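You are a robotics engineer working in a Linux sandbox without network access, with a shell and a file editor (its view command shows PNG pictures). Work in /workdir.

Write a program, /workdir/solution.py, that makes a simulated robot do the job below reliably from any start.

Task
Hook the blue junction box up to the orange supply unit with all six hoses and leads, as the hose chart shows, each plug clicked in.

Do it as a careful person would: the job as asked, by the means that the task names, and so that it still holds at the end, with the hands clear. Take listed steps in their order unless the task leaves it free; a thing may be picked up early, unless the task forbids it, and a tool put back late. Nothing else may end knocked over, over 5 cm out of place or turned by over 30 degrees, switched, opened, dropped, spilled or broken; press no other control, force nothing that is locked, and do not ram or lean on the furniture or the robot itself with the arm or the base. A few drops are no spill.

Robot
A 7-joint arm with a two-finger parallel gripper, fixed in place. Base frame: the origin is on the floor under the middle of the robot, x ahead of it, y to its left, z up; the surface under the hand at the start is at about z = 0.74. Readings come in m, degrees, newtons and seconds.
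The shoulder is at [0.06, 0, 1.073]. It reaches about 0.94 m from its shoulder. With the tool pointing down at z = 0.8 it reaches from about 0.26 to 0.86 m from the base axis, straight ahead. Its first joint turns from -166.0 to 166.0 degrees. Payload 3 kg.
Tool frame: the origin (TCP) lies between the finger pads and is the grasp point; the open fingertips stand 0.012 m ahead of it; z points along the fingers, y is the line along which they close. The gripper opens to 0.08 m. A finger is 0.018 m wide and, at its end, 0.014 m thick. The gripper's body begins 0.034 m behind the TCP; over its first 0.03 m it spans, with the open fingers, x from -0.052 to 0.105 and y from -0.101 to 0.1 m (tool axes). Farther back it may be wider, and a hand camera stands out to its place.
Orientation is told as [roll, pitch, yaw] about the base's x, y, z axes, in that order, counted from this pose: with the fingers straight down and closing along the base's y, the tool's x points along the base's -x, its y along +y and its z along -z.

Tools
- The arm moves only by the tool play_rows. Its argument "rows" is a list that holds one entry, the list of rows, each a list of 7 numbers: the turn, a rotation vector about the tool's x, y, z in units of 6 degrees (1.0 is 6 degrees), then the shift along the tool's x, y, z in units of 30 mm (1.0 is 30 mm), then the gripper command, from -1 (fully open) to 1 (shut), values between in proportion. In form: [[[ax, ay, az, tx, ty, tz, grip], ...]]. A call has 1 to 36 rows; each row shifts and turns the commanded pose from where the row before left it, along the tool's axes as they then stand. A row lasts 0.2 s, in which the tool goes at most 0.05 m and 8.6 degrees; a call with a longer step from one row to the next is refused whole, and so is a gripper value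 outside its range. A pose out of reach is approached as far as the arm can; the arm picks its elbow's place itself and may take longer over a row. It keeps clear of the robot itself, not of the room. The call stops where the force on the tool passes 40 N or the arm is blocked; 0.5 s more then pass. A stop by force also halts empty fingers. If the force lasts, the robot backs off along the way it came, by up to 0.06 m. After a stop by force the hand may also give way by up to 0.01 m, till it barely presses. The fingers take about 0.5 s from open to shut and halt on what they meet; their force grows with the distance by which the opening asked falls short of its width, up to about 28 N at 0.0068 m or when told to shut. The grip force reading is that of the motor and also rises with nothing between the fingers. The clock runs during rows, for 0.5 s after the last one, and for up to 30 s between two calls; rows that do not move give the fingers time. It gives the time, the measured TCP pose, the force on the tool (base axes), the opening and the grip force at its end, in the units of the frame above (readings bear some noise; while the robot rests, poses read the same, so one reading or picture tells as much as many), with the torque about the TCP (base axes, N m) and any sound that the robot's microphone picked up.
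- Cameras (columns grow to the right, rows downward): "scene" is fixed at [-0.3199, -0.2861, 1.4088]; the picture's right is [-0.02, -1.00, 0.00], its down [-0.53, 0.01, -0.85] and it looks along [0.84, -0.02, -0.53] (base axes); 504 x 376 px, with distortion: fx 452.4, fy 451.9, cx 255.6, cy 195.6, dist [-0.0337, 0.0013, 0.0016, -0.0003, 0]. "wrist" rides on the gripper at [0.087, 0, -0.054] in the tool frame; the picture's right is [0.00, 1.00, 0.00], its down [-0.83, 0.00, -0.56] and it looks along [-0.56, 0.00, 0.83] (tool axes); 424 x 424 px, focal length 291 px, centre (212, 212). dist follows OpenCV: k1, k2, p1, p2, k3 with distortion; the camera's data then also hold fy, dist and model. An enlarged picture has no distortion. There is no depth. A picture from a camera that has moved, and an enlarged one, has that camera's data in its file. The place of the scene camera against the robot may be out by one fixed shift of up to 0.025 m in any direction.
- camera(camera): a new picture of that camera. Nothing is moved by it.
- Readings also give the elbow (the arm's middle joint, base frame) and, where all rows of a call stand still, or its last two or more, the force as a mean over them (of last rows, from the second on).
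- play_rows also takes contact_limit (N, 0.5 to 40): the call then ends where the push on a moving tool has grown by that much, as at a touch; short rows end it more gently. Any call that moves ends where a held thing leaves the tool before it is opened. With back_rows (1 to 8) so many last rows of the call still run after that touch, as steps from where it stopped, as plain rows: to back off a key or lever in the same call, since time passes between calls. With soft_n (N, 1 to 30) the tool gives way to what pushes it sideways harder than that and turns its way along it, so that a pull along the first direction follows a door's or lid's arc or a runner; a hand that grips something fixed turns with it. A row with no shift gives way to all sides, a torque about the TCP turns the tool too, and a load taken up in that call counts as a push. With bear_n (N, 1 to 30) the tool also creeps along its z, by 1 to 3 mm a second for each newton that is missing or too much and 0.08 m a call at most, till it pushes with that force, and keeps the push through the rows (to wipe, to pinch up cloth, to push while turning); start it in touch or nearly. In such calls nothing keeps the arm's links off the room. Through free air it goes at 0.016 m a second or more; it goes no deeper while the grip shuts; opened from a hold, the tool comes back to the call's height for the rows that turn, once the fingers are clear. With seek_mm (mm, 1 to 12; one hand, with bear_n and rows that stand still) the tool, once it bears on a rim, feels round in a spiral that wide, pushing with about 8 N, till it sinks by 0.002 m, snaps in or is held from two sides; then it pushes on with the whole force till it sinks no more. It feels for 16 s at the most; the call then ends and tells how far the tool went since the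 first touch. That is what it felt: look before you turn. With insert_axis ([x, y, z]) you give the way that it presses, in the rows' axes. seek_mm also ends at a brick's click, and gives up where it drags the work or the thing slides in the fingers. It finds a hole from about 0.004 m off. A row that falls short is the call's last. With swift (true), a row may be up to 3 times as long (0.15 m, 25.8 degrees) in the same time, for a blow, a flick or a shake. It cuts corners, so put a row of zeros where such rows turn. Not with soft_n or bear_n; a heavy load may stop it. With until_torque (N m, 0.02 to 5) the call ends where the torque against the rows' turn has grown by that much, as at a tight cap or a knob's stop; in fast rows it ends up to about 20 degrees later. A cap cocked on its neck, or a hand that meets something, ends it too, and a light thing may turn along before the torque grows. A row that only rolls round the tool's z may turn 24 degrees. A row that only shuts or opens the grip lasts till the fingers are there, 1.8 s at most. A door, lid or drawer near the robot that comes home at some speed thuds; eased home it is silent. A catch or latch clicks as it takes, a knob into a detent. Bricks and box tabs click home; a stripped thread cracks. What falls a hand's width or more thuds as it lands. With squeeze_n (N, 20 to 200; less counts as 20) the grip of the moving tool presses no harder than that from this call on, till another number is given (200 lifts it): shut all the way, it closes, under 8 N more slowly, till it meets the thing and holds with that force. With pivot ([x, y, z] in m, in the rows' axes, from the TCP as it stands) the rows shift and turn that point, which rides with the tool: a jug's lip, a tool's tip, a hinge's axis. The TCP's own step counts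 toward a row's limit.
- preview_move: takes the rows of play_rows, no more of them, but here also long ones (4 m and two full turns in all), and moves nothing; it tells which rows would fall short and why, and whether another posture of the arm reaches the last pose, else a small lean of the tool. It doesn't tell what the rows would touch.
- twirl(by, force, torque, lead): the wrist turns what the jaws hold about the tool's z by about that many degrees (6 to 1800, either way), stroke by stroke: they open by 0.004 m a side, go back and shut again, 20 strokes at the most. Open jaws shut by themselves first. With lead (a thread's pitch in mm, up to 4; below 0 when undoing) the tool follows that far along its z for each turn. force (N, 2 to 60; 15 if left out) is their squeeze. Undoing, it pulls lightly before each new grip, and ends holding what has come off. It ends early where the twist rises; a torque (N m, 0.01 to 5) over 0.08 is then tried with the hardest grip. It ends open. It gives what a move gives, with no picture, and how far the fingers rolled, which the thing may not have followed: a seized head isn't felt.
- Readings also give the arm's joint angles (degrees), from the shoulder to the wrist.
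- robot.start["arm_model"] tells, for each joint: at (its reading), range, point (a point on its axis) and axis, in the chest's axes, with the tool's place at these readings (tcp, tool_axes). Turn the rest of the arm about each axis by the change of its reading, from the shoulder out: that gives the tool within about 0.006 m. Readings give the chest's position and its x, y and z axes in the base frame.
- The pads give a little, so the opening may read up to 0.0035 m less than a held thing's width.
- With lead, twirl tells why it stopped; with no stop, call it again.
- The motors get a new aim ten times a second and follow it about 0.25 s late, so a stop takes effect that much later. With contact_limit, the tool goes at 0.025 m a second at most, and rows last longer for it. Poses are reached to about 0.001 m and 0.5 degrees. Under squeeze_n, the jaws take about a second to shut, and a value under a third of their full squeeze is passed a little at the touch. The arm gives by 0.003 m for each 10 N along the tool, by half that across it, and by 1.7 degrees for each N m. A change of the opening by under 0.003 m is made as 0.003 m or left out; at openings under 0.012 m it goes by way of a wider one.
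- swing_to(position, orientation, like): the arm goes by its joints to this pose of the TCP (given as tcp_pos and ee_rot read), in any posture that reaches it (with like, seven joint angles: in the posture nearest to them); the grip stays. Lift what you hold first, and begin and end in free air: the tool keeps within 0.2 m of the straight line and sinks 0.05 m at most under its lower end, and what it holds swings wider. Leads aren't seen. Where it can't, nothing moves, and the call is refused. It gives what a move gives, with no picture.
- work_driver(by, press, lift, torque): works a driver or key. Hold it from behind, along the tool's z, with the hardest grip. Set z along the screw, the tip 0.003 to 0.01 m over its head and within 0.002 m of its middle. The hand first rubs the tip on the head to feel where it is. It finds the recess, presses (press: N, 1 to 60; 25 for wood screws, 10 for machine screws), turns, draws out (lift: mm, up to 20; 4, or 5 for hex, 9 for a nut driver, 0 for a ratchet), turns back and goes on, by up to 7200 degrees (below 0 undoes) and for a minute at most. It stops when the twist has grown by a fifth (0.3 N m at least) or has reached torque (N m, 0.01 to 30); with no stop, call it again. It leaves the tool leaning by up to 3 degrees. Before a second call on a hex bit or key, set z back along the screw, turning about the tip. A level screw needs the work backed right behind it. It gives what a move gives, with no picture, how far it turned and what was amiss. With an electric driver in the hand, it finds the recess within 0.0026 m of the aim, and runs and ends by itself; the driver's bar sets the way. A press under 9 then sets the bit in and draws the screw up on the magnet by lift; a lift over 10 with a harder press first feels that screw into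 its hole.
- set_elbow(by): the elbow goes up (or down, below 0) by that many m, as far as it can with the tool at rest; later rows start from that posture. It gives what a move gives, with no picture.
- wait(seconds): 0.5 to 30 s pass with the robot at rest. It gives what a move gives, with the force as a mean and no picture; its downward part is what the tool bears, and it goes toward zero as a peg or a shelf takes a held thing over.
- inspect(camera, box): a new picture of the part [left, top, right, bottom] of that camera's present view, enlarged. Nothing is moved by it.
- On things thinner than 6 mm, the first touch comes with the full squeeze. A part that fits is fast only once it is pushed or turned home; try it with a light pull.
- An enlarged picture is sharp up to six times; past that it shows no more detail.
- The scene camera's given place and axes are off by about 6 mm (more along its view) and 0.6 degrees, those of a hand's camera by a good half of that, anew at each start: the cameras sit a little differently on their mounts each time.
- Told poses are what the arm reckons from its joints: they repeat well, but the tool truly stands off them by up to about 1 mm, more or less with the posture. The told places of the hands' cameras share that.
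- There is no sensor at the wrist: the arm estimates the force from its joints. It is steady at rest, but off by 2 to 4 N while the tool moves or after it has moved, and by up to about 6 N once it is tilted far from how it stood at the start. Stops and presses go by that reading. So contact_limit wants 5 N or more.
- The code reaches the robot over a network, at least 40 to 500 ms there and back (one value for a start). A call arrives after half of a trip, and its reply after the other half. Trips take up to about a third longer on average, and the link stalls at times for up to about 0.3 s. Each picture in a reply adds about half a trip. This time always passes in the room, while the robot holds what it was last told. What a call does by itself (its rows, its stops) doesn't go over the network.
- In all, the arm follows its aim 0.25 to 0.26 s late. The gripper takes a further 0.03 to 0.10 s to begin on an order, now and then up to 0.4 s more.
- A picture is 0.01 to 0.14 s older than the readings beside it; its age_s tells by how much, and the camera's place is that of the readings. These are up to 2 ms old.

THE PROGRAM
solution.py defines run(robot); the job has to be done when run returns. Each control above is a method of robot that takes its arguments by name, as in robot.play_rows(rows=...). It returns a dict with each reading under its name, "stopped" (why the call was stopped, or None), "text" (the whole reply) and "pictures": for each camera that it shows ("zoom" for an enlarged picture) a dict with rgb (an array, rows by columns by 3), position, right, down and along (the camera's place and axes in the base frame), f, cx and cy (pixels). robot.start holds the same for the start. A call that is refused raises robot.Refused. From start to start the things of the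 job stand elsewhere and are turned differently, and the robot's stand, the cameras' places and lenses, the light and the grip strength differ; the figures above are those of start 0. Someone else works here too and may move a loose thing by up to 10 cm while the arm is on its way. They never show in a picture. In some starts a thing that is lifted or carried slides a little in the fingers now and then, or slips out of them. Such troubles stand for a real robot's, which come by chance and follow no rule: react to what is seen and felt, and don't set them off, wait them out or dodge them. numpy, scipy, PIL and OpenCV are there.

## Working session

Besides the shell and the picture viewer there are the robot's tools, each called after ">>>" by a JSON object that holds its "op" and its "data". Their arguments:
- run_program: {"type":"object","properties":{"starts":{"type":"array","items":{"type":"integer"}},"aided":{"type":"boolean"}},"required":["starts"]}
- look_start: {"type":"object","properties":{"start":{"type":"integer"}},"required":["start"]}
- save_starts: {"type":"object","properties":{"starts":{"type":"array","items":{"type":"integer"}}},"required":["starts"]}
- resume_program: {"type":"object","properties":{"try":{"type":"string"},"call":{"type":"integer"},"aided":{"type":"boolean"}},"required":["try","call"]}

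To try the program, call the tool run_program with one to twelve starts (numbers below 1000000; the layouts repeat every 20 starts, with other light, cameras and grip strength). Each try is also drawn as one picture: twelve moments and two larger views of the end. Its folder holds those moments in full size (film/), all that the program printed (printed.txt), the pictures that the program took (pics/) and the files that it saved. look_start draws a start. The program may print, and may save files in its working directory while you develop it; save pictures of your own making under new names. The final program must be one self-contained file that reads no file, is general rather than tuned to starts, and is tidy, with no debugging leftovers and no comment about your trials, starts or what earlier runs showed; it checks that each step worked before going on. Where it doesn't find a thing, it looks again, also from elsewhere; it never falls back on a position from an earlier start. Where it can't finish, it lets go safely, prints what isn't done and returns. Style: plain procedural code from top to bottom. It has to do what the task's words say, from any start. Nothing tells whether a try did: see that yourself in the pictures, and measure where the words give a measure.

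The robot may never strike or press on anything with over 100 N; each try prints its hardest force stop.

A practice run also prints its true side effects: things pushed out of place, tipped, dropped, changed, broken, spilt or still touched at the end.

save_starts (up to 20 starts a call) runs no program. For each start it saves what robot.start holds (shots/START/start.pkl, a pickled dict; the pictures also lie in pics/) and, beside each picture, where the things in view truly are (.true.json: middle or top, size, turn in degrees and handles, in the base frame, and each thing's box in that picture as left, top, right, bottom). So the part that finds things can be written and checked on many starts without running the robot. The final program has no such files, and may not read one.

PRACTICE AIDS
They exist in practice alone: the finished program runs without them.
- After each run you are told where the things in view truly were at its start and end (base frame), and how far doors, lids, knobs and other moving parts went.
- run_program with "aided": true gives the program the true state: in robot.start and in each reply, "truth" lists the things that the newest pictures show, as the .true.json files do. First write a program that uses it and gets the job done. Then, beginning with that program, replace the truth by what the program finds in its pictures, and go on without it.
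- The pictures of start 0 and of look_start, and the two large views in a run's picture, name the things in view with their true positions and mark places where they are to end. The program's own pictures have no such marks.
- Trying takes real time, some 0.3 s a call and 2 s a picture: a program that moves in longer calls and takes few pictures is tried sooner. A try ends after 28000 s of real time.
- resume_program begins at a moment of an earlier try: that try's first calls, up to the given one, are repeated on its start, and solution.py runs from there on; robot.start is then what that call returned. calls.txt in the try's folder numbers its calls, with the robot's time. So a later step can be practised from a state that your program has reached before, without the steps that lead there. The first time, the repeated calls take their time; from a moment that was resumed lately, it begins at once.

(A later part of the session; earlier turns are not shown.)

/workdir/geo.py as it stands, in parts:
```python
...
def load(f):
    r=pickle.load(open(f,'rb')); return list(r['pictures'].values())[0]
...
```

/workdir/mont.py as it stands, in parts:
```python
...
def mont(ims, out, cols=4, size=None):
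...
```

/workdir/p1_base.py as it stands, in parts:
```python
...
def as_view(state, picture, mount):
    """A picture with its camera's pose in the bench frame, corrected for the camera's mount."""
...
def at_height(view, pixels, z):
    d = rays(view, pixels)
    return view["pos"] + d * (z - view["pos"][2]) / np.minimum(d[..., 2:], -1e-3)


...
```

```bash
cd /workdir; ls; cat p1_base.py
```

```text
base.py
devlib.py
geo.py
lib0.py
mont.py
p1_base.py
pics
pk.py
runs
shots
solution.py
start0
t1.py
v
"""Connects the junction box to the supply unit with all six hoses.

Perception and planning use the bench frame: x points into the port panels,
y to their left, z up, and the origin lies on the table between the two boxes.
A plug's pose is (x, y, z, yaw, pitch) of the front of its collar; its pin
points along the yaw.
"""
import itertools

import cv2
import numpy as np
from scipy.optimize import least_squares
from scipy.spatial.transform import Rotation

# ---------------------------------------------------------------- the parts

COLOURS = ["green", "red", "white", "black", "blue", "yellow"]
BOXES = {
    "supply": dict(paint="orange", width=0.36, depth=0.24, height=0.192,
                   ports=["white", "yellow", "green", "blue", "red", "black"]),
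    "junction": dict(paint="blue", width=0.36, depth=0.12, height=0.126,
                     ports=["yellow", "white", "blue", "green", "black", "red"]),
}
PORT_HEIGHT = 0.055
PORT_PITCH = 0.056
HOSE_LENGTH = 0.52
COLLAR = 0.010
# Sizes in m; `body` and `end` are measured back from the collar's front. The hand
# holds a plug `hold` behind the collar's front, leaning back by `tilt` degrees.
SLIM = dict(radius=0.009, pin=0.014, pin_radius=0.003, body=0.041, end=0.053,
            hose=0.004, disc=0.017, hold=0.036, tilt=23)
PLUGS = dict(white=SLIM, yellow=SLIM, blue=SLIM, red=SLIM,
             green=dict(radius=0.011, pin=0.010, pin_radius=0.005, body=0.046, end=0.058,
                        hose=0.004, disc=0.019, hold=0.040, tilt=20),
             black=dict(radius=0.013, pin=0.016, pin_radius=0.005, body=0.053, end=0.065,
                        hose=0.005, disc=0.0205, hold=0.046, tilt=15))

# ---------------------------------------------------------------- the robot

UP = np.array([0.0, 0.0, 1.0])
TOOL_DOWN = np.diag([-1.0, 1.0, -1.0])
TABLE_LEVEL = 0.74
SHOULDER = np.array([0.06, 0.0, 1.073])
CAMERA_PLACE = np.array([0.087, 0.0, -0.054])
CAMERA_AXES = np.array([[0.0, -0.8264, -0.563], [1.0, 0.0, 0.0], [0.0, -0.563, 0.8264]])
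TRAVEL_HEIGHT = 0.22


# ---------------------------------------------------------------- geometry

def unit(v):
    return v / np.linalg.norm(v, axis=-1, keepdims=True)


def wrap(degrees):
    return (degrees + 180) % 360 - 180


def heading(yaw, pitch=0.0):
    yaw, pitch = np.broadcast_arrays(np.radians(yaw), np.radians(pitch))
    return np.stack([np.cos(yaw) * np.cos(pitch), np.sin(yaw) * np.cos(pitch), np.sin(pitch)], -1)


def yaw_of(v):
    return np.degrees(np.arctan2(v[..., 1], v[..., 0]))


def turn(axes, degrees):
    return Rotation.from_euler(axes, degrees, degrees=True).as_matrix()


def hand_axes(yaw, tilt, roll=0.0):
    """Tool axes with the fingers leaning towards `yaw` by `tilt` and the camera trailing."""
    forward, left = heading(yaw, tilt), heading(np.add(yaw, 90))
    forward, left = np.broadcast_arrays(forward, left)
    axes = np.stack([-forward, left, np.cross(-forward, left)], -1)
    return Rotation.from_rotvec(np.radians(roll) * heading(yaw)).as_matrix() @ axes if roll else axes


def to_bench(state, points):
    return (points - state["origin"]) @ state["frame"]


def stretch(state, p, axes):
    """Least distance from the shoulder to the wrist for a tool pose; the arm spans 0.715 m."""
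    arm = p - 0.207 * axes[..., 2] - to_bench(state, SHOULDER)
    along = np.sum(arm * axes[..., 2], -1)
    return np.hypot(along, np.sqrt(np.sum(arm * arm, -1) - along ** 2) - 0.088)


def wrist_twist(state, p, yaw):
    """About what the last joint reads at a tool pose, measured from the middle of its range."""
    return wrap(yaw_of(p - to_bench(state, SHOULDER)) - yaw + 45)


def port_pose(state, name, colour):
    """The pose of a plug that is seated in a port."""
    x, y, yaw = state["boxes"][name]
    offset = (2.5 - BOXES[name]["ports"].index(colour)) * PORT_PITCH
    return np.append(np.array([x, y, PORT_HEIGHT]) + offset * heading(yaw + 90), [yaw, 0.0])


# ---------------------------------------------------------------- moving

def tool_pose(state):
    reply = state["reply"]
    return to_bench(state, np.array(reply["tcp_pos"])), state["frame"].T @ turn("xyz", reply["ee_rot"]) @ TOOL_DOWN


def poses_between(state, start, goal, step):
    """Evenly spaced poses; the hand turns whichever way its last joint allows."""
    (p0, r0), (p1, r1) = start, goal
    yaw0, yaw1 = yaw_of(r0[:, 1]) - 90, yaw_of(r1[:, 1]) - 90
    spin = wrap(yaw1 - yaw0)
    sweep = wrap(yaw_of(p1 - to_bench(state, SHOULDER)) - yaw_of(p0 - to_bench(state, SHOULDER)))
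    if abs(spin) > 25 and abs(wrist_twist(state, p0, yaw0) + sweep - spin) > 180:
        spin -= 360 * np.sign(spin)
    lean = Rotation.from_matrix((turn("z", spin) @ r0).T @ r1).as_rotvec()
    count = int(np.ceil(max(np.linalg.norm(p1 - p0) / step, (abs(spin) + np.degrees(np.linalg.norm(lean))) / 8, 1)))
    return [(p0 + (p1 - p0) * k, turn("z", spin * k) @ r0 @ Rotation.from_rotvec(lean * k).as_matrix())
            for k in np.arange(1, count + 1) / count]


def rows_through(poses, grip):
    return [[*(Rotation.from_matrix(r0.T @ r1).as_rotvec(degrees=True) / 6).tolist(),
             *(r0.T @ (p1 - p0) / 0.03).tolist(), float(grip)]
            for (p0, r0), (p1, r1) in zip(poses, poses[1:])]


def route(state, goals, step):
    poses = [state["aim"]]
    for goal in goals:
        poses += poses_between(state, poses[-1], goal, step)
    return poses


def play(state, rows, **options):
    state["reply"] = state["robot"].play_rows(rows=[rows], **options)
    state["heard"] += str(state["reply"].get("heard", ""))
    return state["reply"]["stopped"]


def move(state, *goals, step=0.045, rest=0, **options):
    """Goes through the goals in straight lines. False if the move was stopped or fell short."""
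    poses = route(state, goals, step)
    poses += poses[-1:] * rest
    for first in range(0, len(poses) - 1, 36):
        part = poses[first:first + 37]
        stopped = play(state, rows_through(part, state["grip"]), **options)
        p, axes = tool_pose(state)
        askew = Rotation.from_matrix(axes.T @ part[-1][1]).magnitude()
        if stopped or np.linalg.norm(p - part[-1][0]) > 0.012 or askew > np.radians(4):
            state["aim"] = p, axes
            return False
        state["aim"] = part[-1]
    return True


def set_grip(state, opening):
    """Sets the fingers' opening in m (0 grips) and returns the opening that they reach."""
    state["grip"] = float(np.clip(1 - opening / 0.04, -1, 1))
    play(state, [[0.0] * 6 + [state["grip"]]] * 2)
    return state["reply"]["finger_gap"]


# ---------------------------------------------------------------- pictures

def as_view(state, picture, mount):
    """A picture with its camera's pose in the bench frame, corrected for the camera's mount."""
    u, _, vt = np.linalg.svd(np.column_stack([picture["right"], picture["down"], picture["along"]]))
    axes = state["frame"].T @ u @ vt
    return dict(rgb=np.asarray(picture["rgb"], np.uint8),
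                pos=to_bench(state, np.array(picture["position"])) + axes @ mount[:3],
                axes=axes @ Rotation.from_rotvec(mount[3:]).as_matrix(),
                f=np.array([picture["f"], picture.get("fy", picture["f"])]),
                centre=np.array([picture["cx"], picture["cy"]]) - 0.5)


def project(view, points):
    local = (points - view["pos"]) @ view["axes"]
    return local[..., :2] / np.maximum(local[..., 2:], 1e-3) * view["f"] + view["centre"]


def rays(view, pixels):
    xy = (pixels - view["centre"]) / view["f"]
    return np.concatenate([xy, np.ones_like(xy[..., :1])], -1) @ view["axes"].T


def at_height(view, pixels, z):
    d = rays(view, pixels)
    return view["pos"] + d * (z - view["pos"][2]) / np.minimum(d[..., 2:], -1e-3)


def sample(image, pixels):
    """Interpolated image values; zero outside the image."""
    flat = np.asarray(pixels, np.float32).reshape(-1, pixels.shape[-2], 2)
    return cv2.remap(image, flat, None, cv2.INTER_LINEAR).reshape(pixels.shape[:-1] + image.shape[2:])


def look_pose(state, eye, target, yaw=0.0):
    """A tool pose that points the hand camera at the target, from `eye` or as near to it as the arm gets."""
    inward = to_bench(state, SHOULDER) - eye
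    side = np.sign(np.cross(heading(yaw), inward)[2])
    for back, swing in itertools.product(np.arange(0, 0.6, 0.02), (0, 15, 30, 45)):
        place = eye + back * unit(inward * [1, 1, 0])
        along = unit(target - place)
        right = heading(yaw + side * swing + 90)
        right = unit(right - along * (right @ along))
        axes = Rotation.from_matrix(np.column_stack([right, np.cross(along, right), along]) @ CAMERA_AXES.T).as_matrix()
        if stretch(state, place - axes @ CAMERA_PLACE, axes) < 0.69:
            break
    return place - axes @ CAMERA_PLACE, axes


def picture_from(state, pose):
    move(state, pose, rest=2)
    return state["robot"].camera(camera="wrist")["pictures"]["wrist"]


# ---------------------------------------------------------------- finding the boxes

def paint_masks(rgb):
    hsv = cv2.cvtColor(cv2.GaussianBlur(rgb, (0, 0), 0.7), cv2.COLOR_RGB2HSV_FULL).astype(float)
    hue, saturation, lit = hsv[..., 0] * 360 / 256, hsv[..., 1] / 255, hsv[..., 2] > 30
    ranges = dict(red=(-3, 12, 0.6), orange=(17.5, 8.5, 0.75), yellow=(47, 12, 0.65),
                  green=(130, 35, 0.4), blue=(225, 25, 0.4))
    return {name: lit & (abs(wrap(hue - middle)) < spread) & (saturation > least)
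            for name, (middle, spread, least) in ranges.items()}


def blobs(mask, least):
    count, labels, stats, _ = cv2.connectedComponentsWithStats(mask.astype(np.uint8), connectivity=4)
    return [np.argwhere(labels == i)[:, ::-1] for i in range(1, count) if stats[i, cv2.CC_STAT_AREA] >= least]


def rough_bench(view):
    """Origin and yaw of the bench frame from the two painted lids, or None."""
    masks, lids = paint_masks(view["rgb"]), []
    for box in BOXES.values():
        solid = cv2.morphologyEx(masks[box["paint"]].astype(np.uint8), cv2.MORPH_OPEN, np.ones((7, 7), np.uint8))
        found = [at_height(view, blob, box["height"]) for blob in blobs(solid, 300)]
        found = [points for points in found if np.linalg.norm(points.mean(0)) < 1.3
                 and all(0.2 < np.linalg.norm(points.mean(0) - lid) < 0.55 for lid in lids)]
        if not found:
            return None
        points = max(found, key=len)
        lids.append(np.average(points, 0, np.linalg.norm(points - view["pos"], axis=1) ** 3))
    yaw = yaw_of(lids[0] - lids[1]) - 82
    return ((lids[0] + lids[1]) / 2 - 0.085 * heading(yaw)) * [1, 1, 0], yaw


def match_ports(view, name):
    """A box's (x, y, yaw) from the order of its coloured discs in one picture, or None."""
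    masks, order, spots = paint_masks(view["rgb"]), BOXES[name]["ports"], []
    for colour in ("yellow", "green", "blue", "red"):
        for blob in blobs(masks[colour], 25):
            place = at_height(view, blob.mean(0), PORT_HEIGHT)
            scale = (place - view["pos"]) @ view["axes"][:, 2] / view["f"][0]
            narrow, wide = np.sqrt(abs(np.linalg.eigvalsh(np.cov(blob.T)))) * scale
            if narrow > 0.003 and 0.006 < wide < 0.014:
                spots.append((2.5 - order.index(colour), place))
    best, box = (3, -np.inf), None
    for (k1, p1), (k2, p2) in itertools.permutations(spots, 2):
        if k1 > k2 and abs(np.linalg.norm(p1 - p2) / ((k1 - k2) * PORT_PITCH) - 1) < 0.12:
            left = unit(p1 - p2)
            middle = (p1 + p2 - (k1 + k2) * PORT_PITCH * left) / 2
            misses = np.array([np.linalg.norm(middle + k * PORT_PITCH * left - p) for k, p in spots])
            merit = (np.sum(misses < 0.01), -np.sum(misses[misses < 0.01]))
            if merit > best and (middle - view["pos"]) @ np.cross(left, UP) > 0:
                best, box = merit, np.append(middle[:2], yaw_of(left) - 90)
    return box


def disc_centre(view, port, radius):
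    """The pixel of a port's middle, from a circle fitted to the rim of its disc; None unless it shows whole."""
    place, left = port[:3], heading(port[3] + 90)
    angles = np.linspace(0, 2 * np.pi, 60, endpoint=False)
    basis = np.column_stack([np.cos(angles), np.sin(angles), np.ones(60)])
    spokes = basis[:, :2] @ np.array([left, UP])
    for span in (0.007, 0.003, 0.003):
        radii, pace = np.linspace(radius - span, radius + span, 41, retstep=True)
        pixels = project(view, place + spokes[:, None] * radii[:, None])
        if pixels.min() < 1 or pixels.max() > len(view["rgb"]) - 2:
            return None
        strip = cv2.GaussianBlur(sample(view["rgb"].astype(np.float32), pixels), (0, 0), 1.5, sigmaY=0.01)
        edge = cv2.GaussianBlur(np.linalg.norm(np.gradient(strip, axis=1), axis=2), (0, 0), 0.0006 / pace, sigmaY=0.01)
        peak = np.clip(edge.argmax(1), 1, 39)
        a, b, c = (edge[np.arange(60), peak + i] for i in (-1, 0, 1))
        found = radii[peak] + np.clip((a - c) / (2 * (a - 2 * b + c) - 1e-9), -1, 1) * pace
        weight = np.ones(60)
        for _ in range(8):
            circle = np.linalg.lstsq(basis * weight[:, None], found * weight, rcond=None)[0]
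            miss = abs(found - basis @ circle)
            weight = 1 / (1 + (miss / max(0.0003, 1.5 * np.median(miss))) ** 2)
        place = place + circle[0] * left + circle[1] * UP
    return project(view, place) if np.mean(miss < 0.0007) > 0.8 and abs(circle[2] / radius - 1) < 0.12 else None


def shift_frame(state, origin, yaw):
    """Moves the bench frame to a place and yaw that are given in the present one."""
    p, axes = state["aim"]
    state["aim"] = (p - origin) @ turn("z", yaw), turn("z", -yaw) @ axes
    state["origin"] = state["origin"] + state["frame"] @ origin
    state["frame"] = state["frame"] @ turn("z", yaw)
    state["boxes"] = {name: np.append(((np.append(box[:2], 0) - origin) @ turn("z", yaw))[:2], box[2] - yaw)
                      for name, box in state["boxes"].items()}


def fit_ports(state, pictures):
    """Fits the boxes, the table's level and the camera's mount to the ports in all pictures."""
    def apply(x):
        return dict(state, boxes=dict(zip(BOXES, x[7:].reshape(2, 3))), origin=state["origin"] + x[6] * UP)

    def misses(x):
        trial = apply(x)
        views = [as_view(trial, picture, x[:6]) for picture in pictures]
        errors = [project(views[k], port_pose(trial, name, colour)[:3]) - pixel for k, name, colour, pixel in seen]
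        return np.concatenate(errors + [0.3 * x[:7] / [0.004, 0.004, 0.005, 0.006, 0.006, 0.006, 0.004]])

    for _ in range(2):
        seen = [(k, name, colour, disc_centre(as_view(state, picture, state["mount"]),
                                              port_pose(state, name, colour), PLUGS[colour]["disc"]))
                for k, picture in enumerate(pictures) for name in BOXES for colour in COLOURS]
        seen = [sight for sight in seen if sight[3] is not None]
        if min(sum(sight[1] == name for sight in seen) for name in BOXES) < 4:
            return False
        guess = np.concatenate([state["mount"], [0], *state["boxes"].values()])
        x = least_squares(misses, guess, loss="cauchy", f_scale=0.6, x_scale="jac").x
        state["mount"], state["boxes"] = x[:6], apply(x)["boxes"]
        middle = np.mean(list(state["boxes"].values()), 0)
        shift_frame(state, np.append(middle[:2], x[6]), middle[2])
    return np.median(abs(misses(np.concatenate([state["mount"], [0], *state["boxes"].values()])))) < 0.6


def find_boxes(state):
    """Finds both boxes, sets the bench frame and calibrates the hand camera on the ports."""
    no_mount = np.zeros(6)
    rough = rough_bench(as_view(state, state["robot"].start["pictures"]["scene"], no_mount))
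    sweep = [(0.7 * heading(yaw), yaw) for yaw in (0, 40, -40, 80, -80)]
    pictures, found = [], {}
    for origin, yaw in ([rough] if rough else []) + sweep:
        for side in (0.17, -0.17):
            target = origin + side * heading(yaw + 90)
            eye = target - 0.33 * heading(yaw) + 0.36 * UP
            pictures.append(picture_from(state, look_pose(state, eye, target - 0.08 * heading(yaw), yaw)))
            for name in BOXES:
                box = match_ports(as_view(state, pictures[-1], no_mount), name)
                if box is not None:
                    found.setdefault(name, box)
        if len(found) == len(BOXES):
            break
    else:
        return False
    state["boxes"] = {name: found[name] for name in BOXES}
    middle = np.mean(list(found.values()), 0)
    shift_frame(state, np.append(middle[:2], 0), middle[2])
    for height in (0.15, 0.19):
        for y, yaw, tilt in ((-0.30, 40, 8), (-0.19, 0, 20), (-0.07, -40, 8), (0.07, 40, 8), (0.19, 0, 20), (0.28, -35, 8)):
            pictures.append(picture_from(state, (np.array([-0.17, y, height]), hand_axes(yaw, tilt))))
        if fit_ports(state, pictures):
            return True
    return False


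def new_state(robot):
    state = dict(robot=robot, reply=robot.start, origin=TABLE_LEVEL * UP, frame=np.eye(3), mount=np.zeros(6),
                 boxes={}, grip=-1.0, heard="")
    state["aim"] = tool_pose(state)
    return state


def survey_pictures(state, columns=(0.27, 0.0, -0.27)):
    """Pictures of the table from two rows of places above it."""
    stations = [([-0.15, y, 0.34], [-0.12, y, 0]) for y in columns]
    stations += [([-0.37, y, 0.32], [-0.19, y, 0]) for y in columns[::-1]]
    poses = [look_pose(state, np.array(eye), np.array(target)) for eye, target in stations]
    p, axes = state["aim"]
    if np.linalg.norm(poses[-1][0] - p) < np.linalg.norm(poses[0][0] - p):
        poses.reverse()
    if state["grip"] > -1:
        state["grip"] = -1.0
    return [picture_from(state, pose) for pose in poses]
```

```bash
cd /workdir; diff p1_base.py solution.py; cat mont.py pk.py; ls runs; cat shots/0/pics/000_scene.true.json | head -c 3000
```

```text
382a383,392
> 
> import pickle
> def run(robot):
>     np.set_printoptions(precision=4, suppress=True)
>     state = new_state(robot)
>     ok = find_boxes(state)
>     print(ok, state['origin'], yaw_of(state['frame'][:,0]), state['mount']*1000, state['boxes'], state['reply']['time_s'])
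>     move(state, (state['aim'][0]+0.08*UP, state['aim'][1]))
>     pics = survey_pictures(state)
>     pickle.dump(dict(state={k:v for k,v in state.items() if k!='robot'}, pics=pics), open('survey.pkl','wb'))
import sys, cv2, numpy as np
def mont(ims, out, cols=4, size=None):
    ims=[cv2.imread(i) if isinstance(i,str) else i for i in ims]
    if size: ims=[cv2.resize(i,(int(i.shape[1]*size/i.shape[0]),size),interpolation=cv2.INTER_CUBIC) for i in ims]
    h=max(i.shape[0] for i in ims); w=max(i.shape[1] for i in ims)
    cols=min(cols,len(ims))
    rows=(len(ims)+cols-1)//cols
    M=np.zeros((rows*h,cols*w,3),np.uint8)
    for k,i in enumerate(ims):
        M[k//cols*h:k//cols*h+i.shape[0],k%cols*w:k%cols*w+i.shape[1]]=i
    cv2.imwrite(out,M)
if __name__=='__main__':
    mont(sys.argv[4:],sys.argv[1],int(sys.argv[2]),int(sys.argv[3]))
import sys, pickle, cv2
from mont import mont
D=sys.argv[1]; cols=int(sys.argv[2]); size=int(sys.argv[3])
ims=[]
for n in sys.argv[4:]:
    r=pickle.load(open(f'{D}/{n}.pkl','rb')); im=list(r['pictures'].values())[0]['rgb'][:,:,::-1].copy()
    cv2.putText(im,n,(3,16),0,0.55,(255,0,255),1); ims.append(im)
mont(ims,'v/m.png',cols,size)
002_start15
003_start6
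004_start6
005_start10
005_start13
005_start15
005_start6
006_start6
007_start6
008_start14
009_start6
010_start11
010_start12
010_start15
010_start18
010_start2
010_start20
010_start27
010_start3
010_start5
010_start9
{"time_s": 0.0, "things": [{"name": "white air hose", "centre": [0.481, -0.281, 0.744], "corners": [[0.636, -0.072, 0.748], [0.326, -0.49, 0.748], [0.326, -0.49, 0.748], [0.636, -0.072, 0.748]], "top_z": 0.748, "box": [160, 209, 348, 295]}, {"name": "white plug", "centre": [0.655, -0.047, 0.748], "size": [0.018, 0.018, 0.066], "yaw": -37.0, "tilt": 90, "foot_top_z": [0.737, 0.76], "box": [142, 201, 161, 212]}, {"name": "white plug", "centre": [0.308, -0.515, 0.748], "size": [0.018, 0.018, 0.066], "yaw": -37.0, "tilt": 90, "foot_top_z": [0.737, 0.76], "box": [346, 293, 379, 311]}, {"name": "yellow gas hose", "centre": [0.477, -0.045, 0.744], "corners": [[0.666, 0.134, 0.748], [0.289, -0.224, 0.748], [0.289, -0.224, 0.748], [0.666, 0.134, 0.748]], "top_z": 0.748, "box": [82, 204, 212, 312]}, {"name": "yellow plug", "centre": [0.689, 0.155, 0.748], "size": [0.018, 0.018, 0.066], "yaw": -46.0, "tilt": 90, "foot_top_z": [0.737, 0.76], "box": [70, 195, 84, 207]}, {"name": "yellow plug", "centre": [0.267, -0.246, 0.748], "size": [0.018, 0.018, 0.066], "yaw": -46.0, "tilt": 90, "foot_top_z": [0.737, 0.76], "box": [211, 310, 237, 333]}, {"name": "green control lead", "centre": [0.596, -0.318, 0.746], "corners": [[0.776, -0.132, 0.755], [0.408, -0.497, 0.75], [0.408, -0.497, 0.75], [0.776, -0.132, 0.755]], "top_z": 0.755, "box": [189, 179, 344, 267]}, {"name": "green plug", "centre": [0.795, -0.107, 0.756], "size": [0.022, 0.022, 0.068], "yaw": -32.0, "tilt": 92, "foot_top_z": [0.74, 0.771], "box": [171, 170, 190, 182]}, {"name": "green plug", "centre": [0.386, -0.52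, 0.75], "size": [0.022, 0.022, 0.068], "yaw": -45.0, "tilt": 90, "foot_top_z": [0.736, 0.765], "box": [342, 264, 372, 284]}, {"name": "blue water hose", "centre": [0.473, -0.119, 0.744], "corners": [[0.657, 0.064, 0.748], [0.289, -0.303, 0.748], [0.289, -0.303, 0.748], [0.657, 0.064, 0.748]], "top_z": 0.748, "box": [108, 206, 254, 312]}, {"name": "blue plug", "centre": [0.679, 0.087, 0.748], "size": [0.018, 0.018, 0.067], "yaw": -45.0, "tilt": 90, "foot_top_z": [0.737, 0.76], "box": [94, 197, 110, 208]}, {"name": "blue plug", "centre": [0.267, -0.326, 0.748], "size": [0.018, 0.018, 0.067], "yaw": -45.0, "tilt": 90, "foot_top_z": [0.737, 0.76], "box": [252, 309, 281, 331]}, {"name": "red water hose", "centre": [0.651, -0.217, 0.744], "corners": [[0.445, -0.377, 0.748], [0.445, -0.377, 0.748], [0.857, -0.058, 0.748], [0.857, -0.058, 0.748]], "top_z": 0.748, "box": [166, 168, 285, 257]}, {"name": "red plug", "centre": [0.883, -0.04, 0.748], "size": [0.018, 0.018, 0.067], "yaw": -56.0, "tilt": 90, "foot_top_z": [0.737, 0.76], "box": [157, 159, 168, 169]}, {"name": "red plug", "centre": [0.42, -0.396, 0.748], "size": [0.018, 0.018, 0.067], "yaw": -52.0, "tilt": 90, "foot_top_z": [0.737, 0.76], "box": [284, 255, 308, 273]}, {"name": "black welding lead", "centre": [0.506, -0.152, 0.745], "corners": [[0.69, 0.031, 0.752], [0.322, -0.337, 0.752], [0.322, -0.337, 0.752], [0.69, 0.031, 0.752]], "top_z":
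```

View /workdir/start0/pics/000_scene.png

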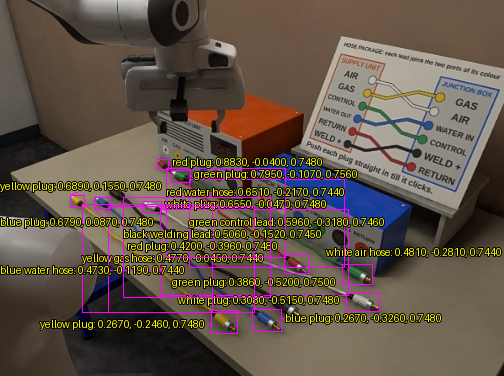

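```bash
cd /workdir; cat > sv.py <<'E'
import sys,pickle,cv2
from mont import mont
d=pickle.load(open(sys.argv[1],'rb'))
mont([p['rgb'][:,:,::-1].copy() for p in d['pics']],'v/m.png',3,int(sys.argv[2]) if len(sys.argv)>2 else 600)
E
python3 sv.py runs/010_start20/survey.pkl 560
```

```text
(no output)
```

View /workdir/v/m.png

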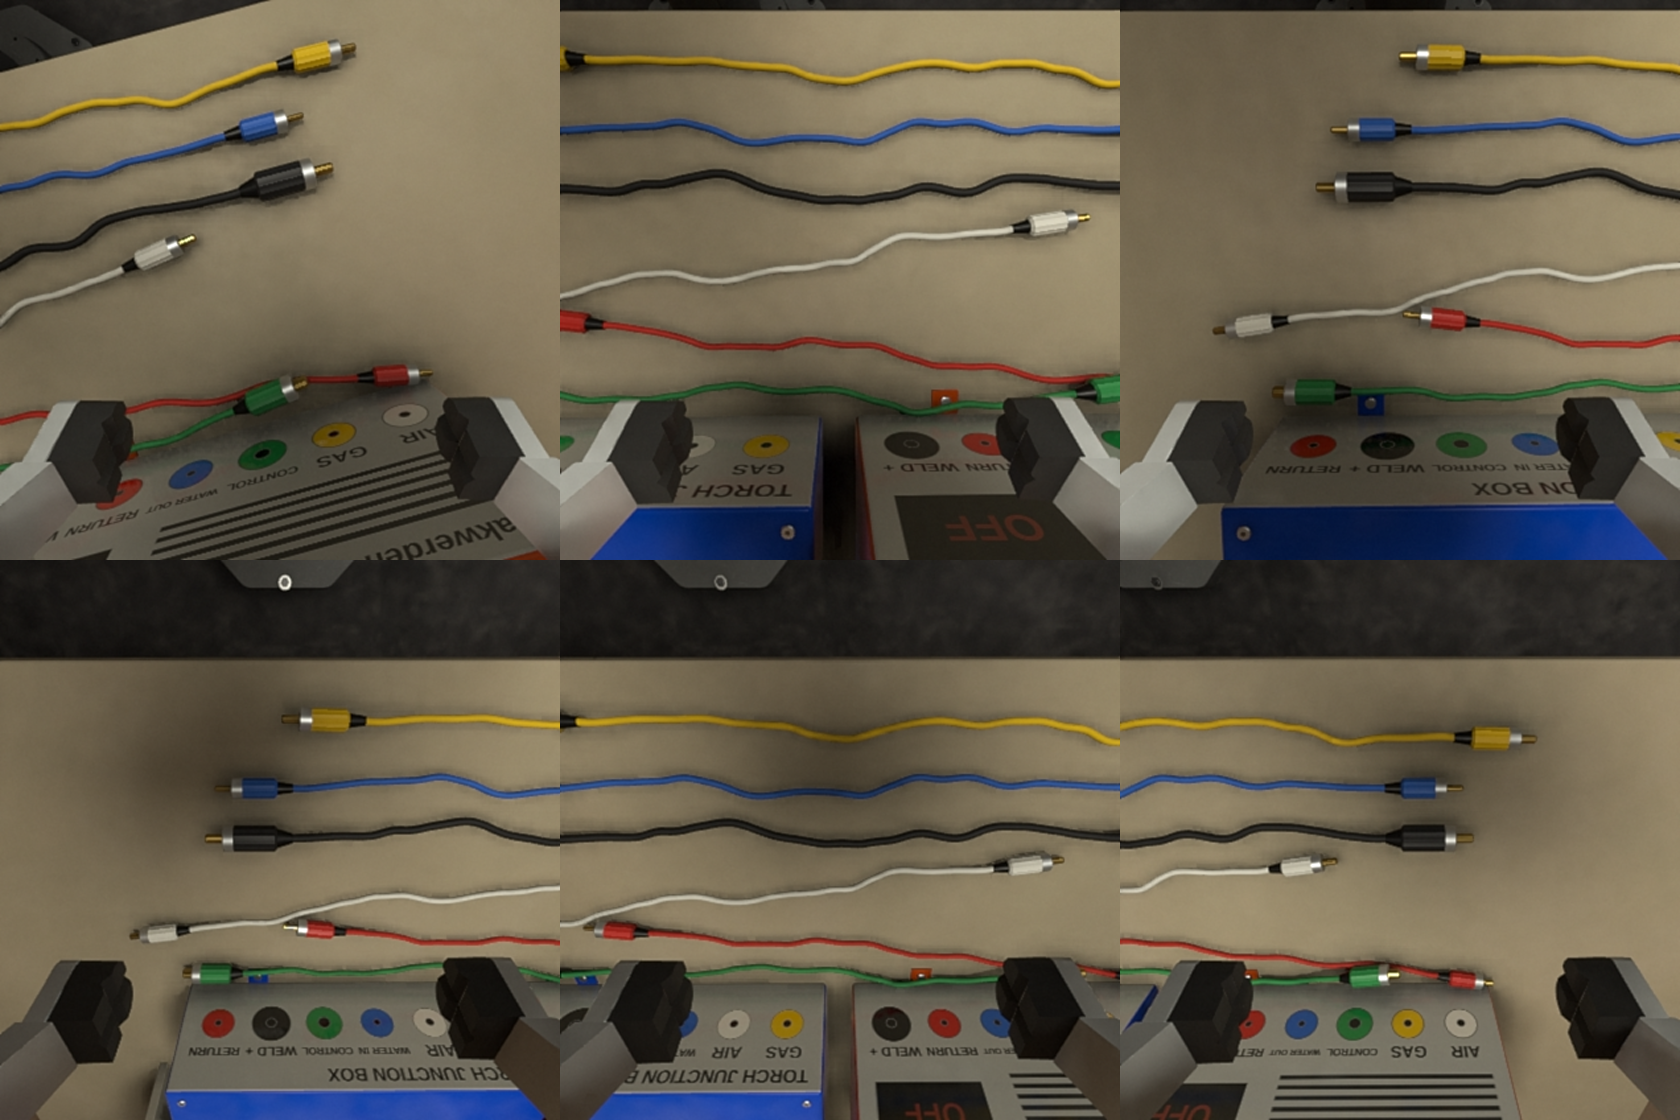

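```bash
cd /workdir; cat > sv2.py <<'E'
import sys,pickle,cv2
from mont import mont
ims=[]
for s in (2,3,5,27,9,11,12,15,18):
    d=pickle.load(open(f'runs/010_start{s}/survey.pkl','rb'))
    for k in (0,2):
        im=d['pics'][k]['rgb'][:,:,::-1].copy(); cv2.putText(im,str(s),(3,16),0,0.55,(255,0,255),1); ims.append(im)
mont(ims,'v/m.png',6,330)
E
python3 sv2.py
```

```text
(no output)
```

View /workdir/v/m.png

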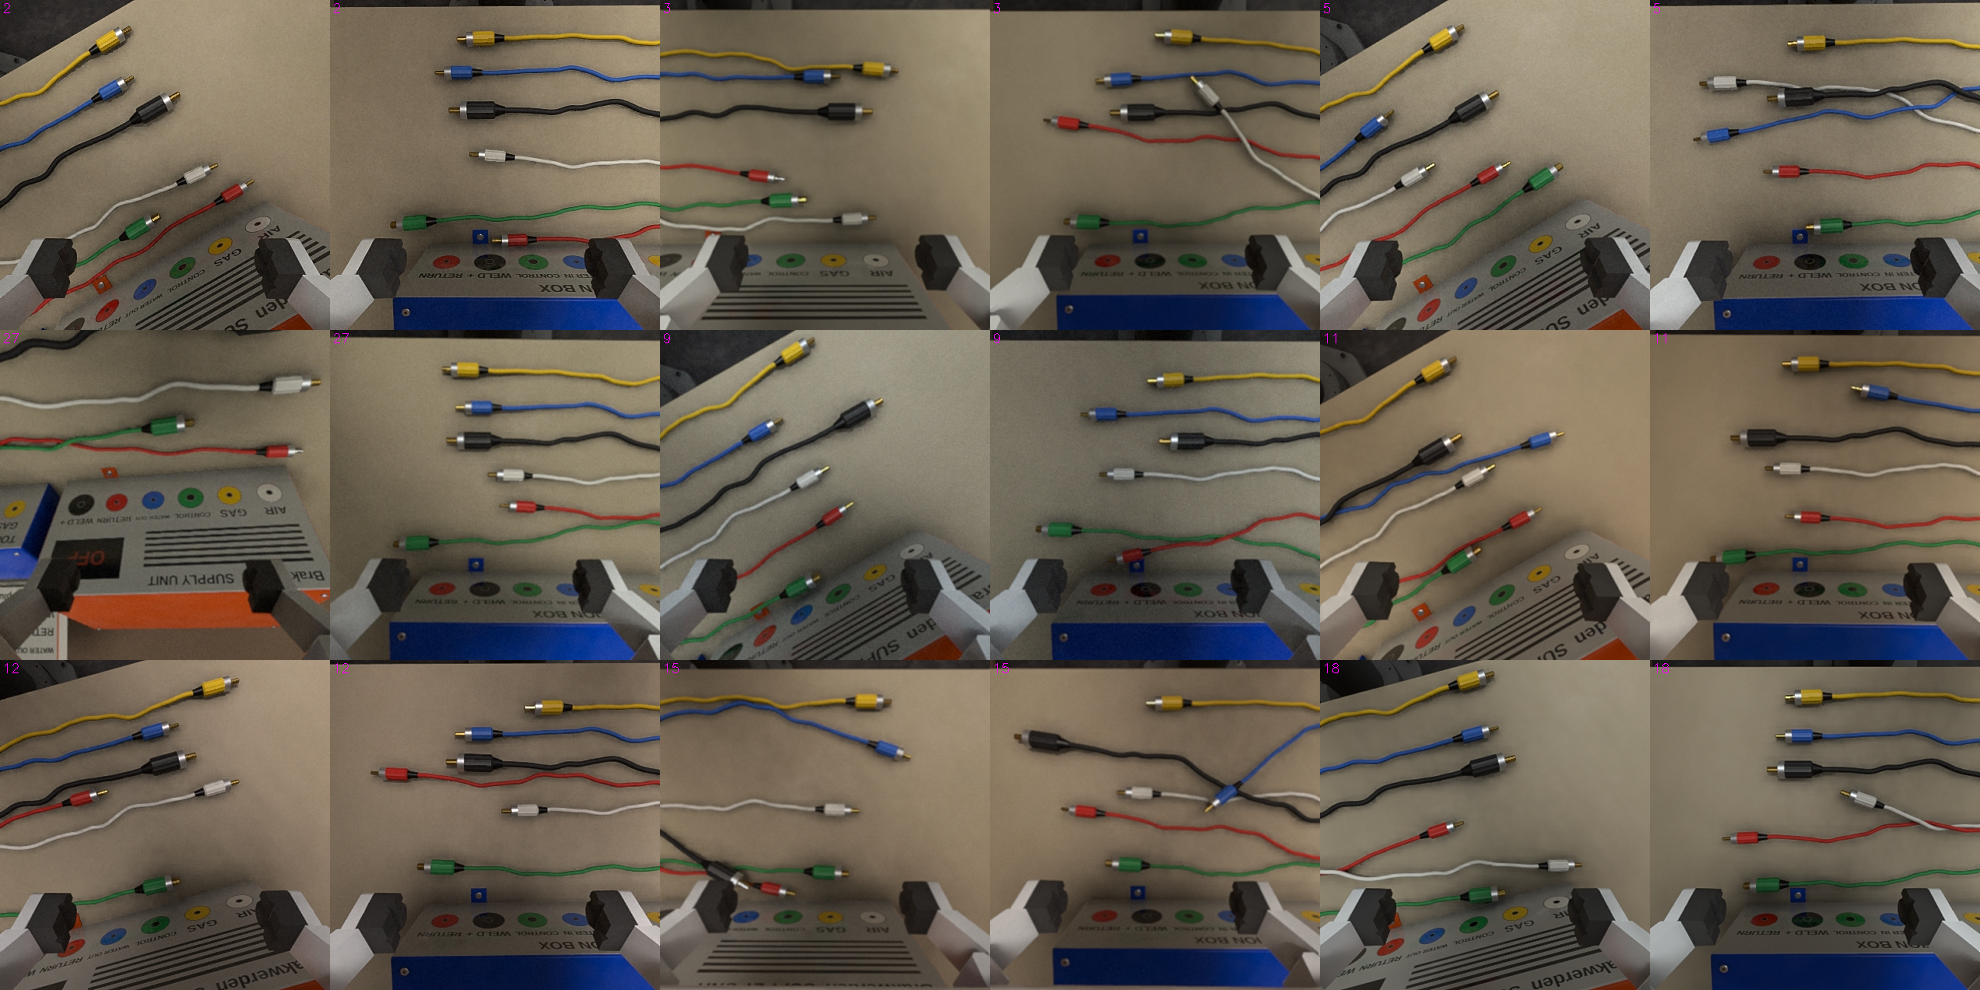

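```bash
cd /workdir; cat > c1.py <<'E'
import pickle,cv2,numpy as np
from p1_base import *
from mont import mont
def table_mask(view):
    px=np.stack(np.meshgrid(np.arange(424),np.arange(424)),-1).astype(float)
    g=at_height(view,px,0.0)
    m=(g[...,0]>-0.34)&(g[...,0]<-0.002)&(abs(g[...,1])<0.6)
    m&=~((px[...,1]>290)&(abs(px[...,0]-212)>95))
    return m
ims=[]
for s in (20,2,3,5,27,9,11,12,15,18):
    d=pickle.load(open(f'runs/010_start{s}/survey.pkl','rb')); st=d['state']
    H=np.zeros((500,500,3));N=np.zeros((500,500)); H2=np.zeros((500,500,3));N2=np.zeros((500,500))
    for p in d['pics']:
        v=as_view(st,p,st['mount']); m=table_mask(v)
        rgb=cv2.GaussianBlur(v['rgb'].astype(np.float32),(0,0),0.7)
        bg=cv2.medianBlur(v['rgb'],51).astype(np.float32)
        L=np.log(rgb+6)-np.log(bg+6)
        a=L[...,0]-L[...,1]; b=L[...,2]-L[...,1]; l=L.mean(-1)
        i=np.clip((250+a[m]*130),0,499).astype(int); j=np.clip((250-b[m]*130),0,499).astype(int)
        np.add.at(N,(j,i),1); np.add.at(H,(j,i),rgb[m])
        i=np.clip((250+(b-a*0.5)[m]*250),0,499).astype(int); j=np.clip((150-l[m]*150),0,499).astype(int)
        np.add.at(N2,(j,i),1); np.add.at(H2,(j,i),rgb[m])
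    print(s,np.median(rgb[m],0))
    if s in (20,5,9,15):
      for h,n in((H,N),(H2,N2)):
        im=np.where(n[...,None]>0,h/np.maximum(n,1)[...,None]*1.3,255).clip(0,255).astype(np.uint8)[:,:,::-1].copy()
        ims.append(im)
mont(ims,'v/m.png',4)
E
python3 c1.py
```

```text
20 [133.64929 119.95282  94.08766]
2 [134.21912 119.47866  97.19656]
3 [124.57659 112.2314   90.01842]
5 [139.80695 127.58397 106.58069]
27 [123.517654 112.55798   90.655334]
9 [128.17865  121.812584 106.046394]
11 [135.01512  116.0472    90.974625]
12 [133.85974 116.42709  97.8479 ]
15 [143.24666  125.254486 101.73049 ]
18 [125.733345 116.1745    97.9233  ]
```

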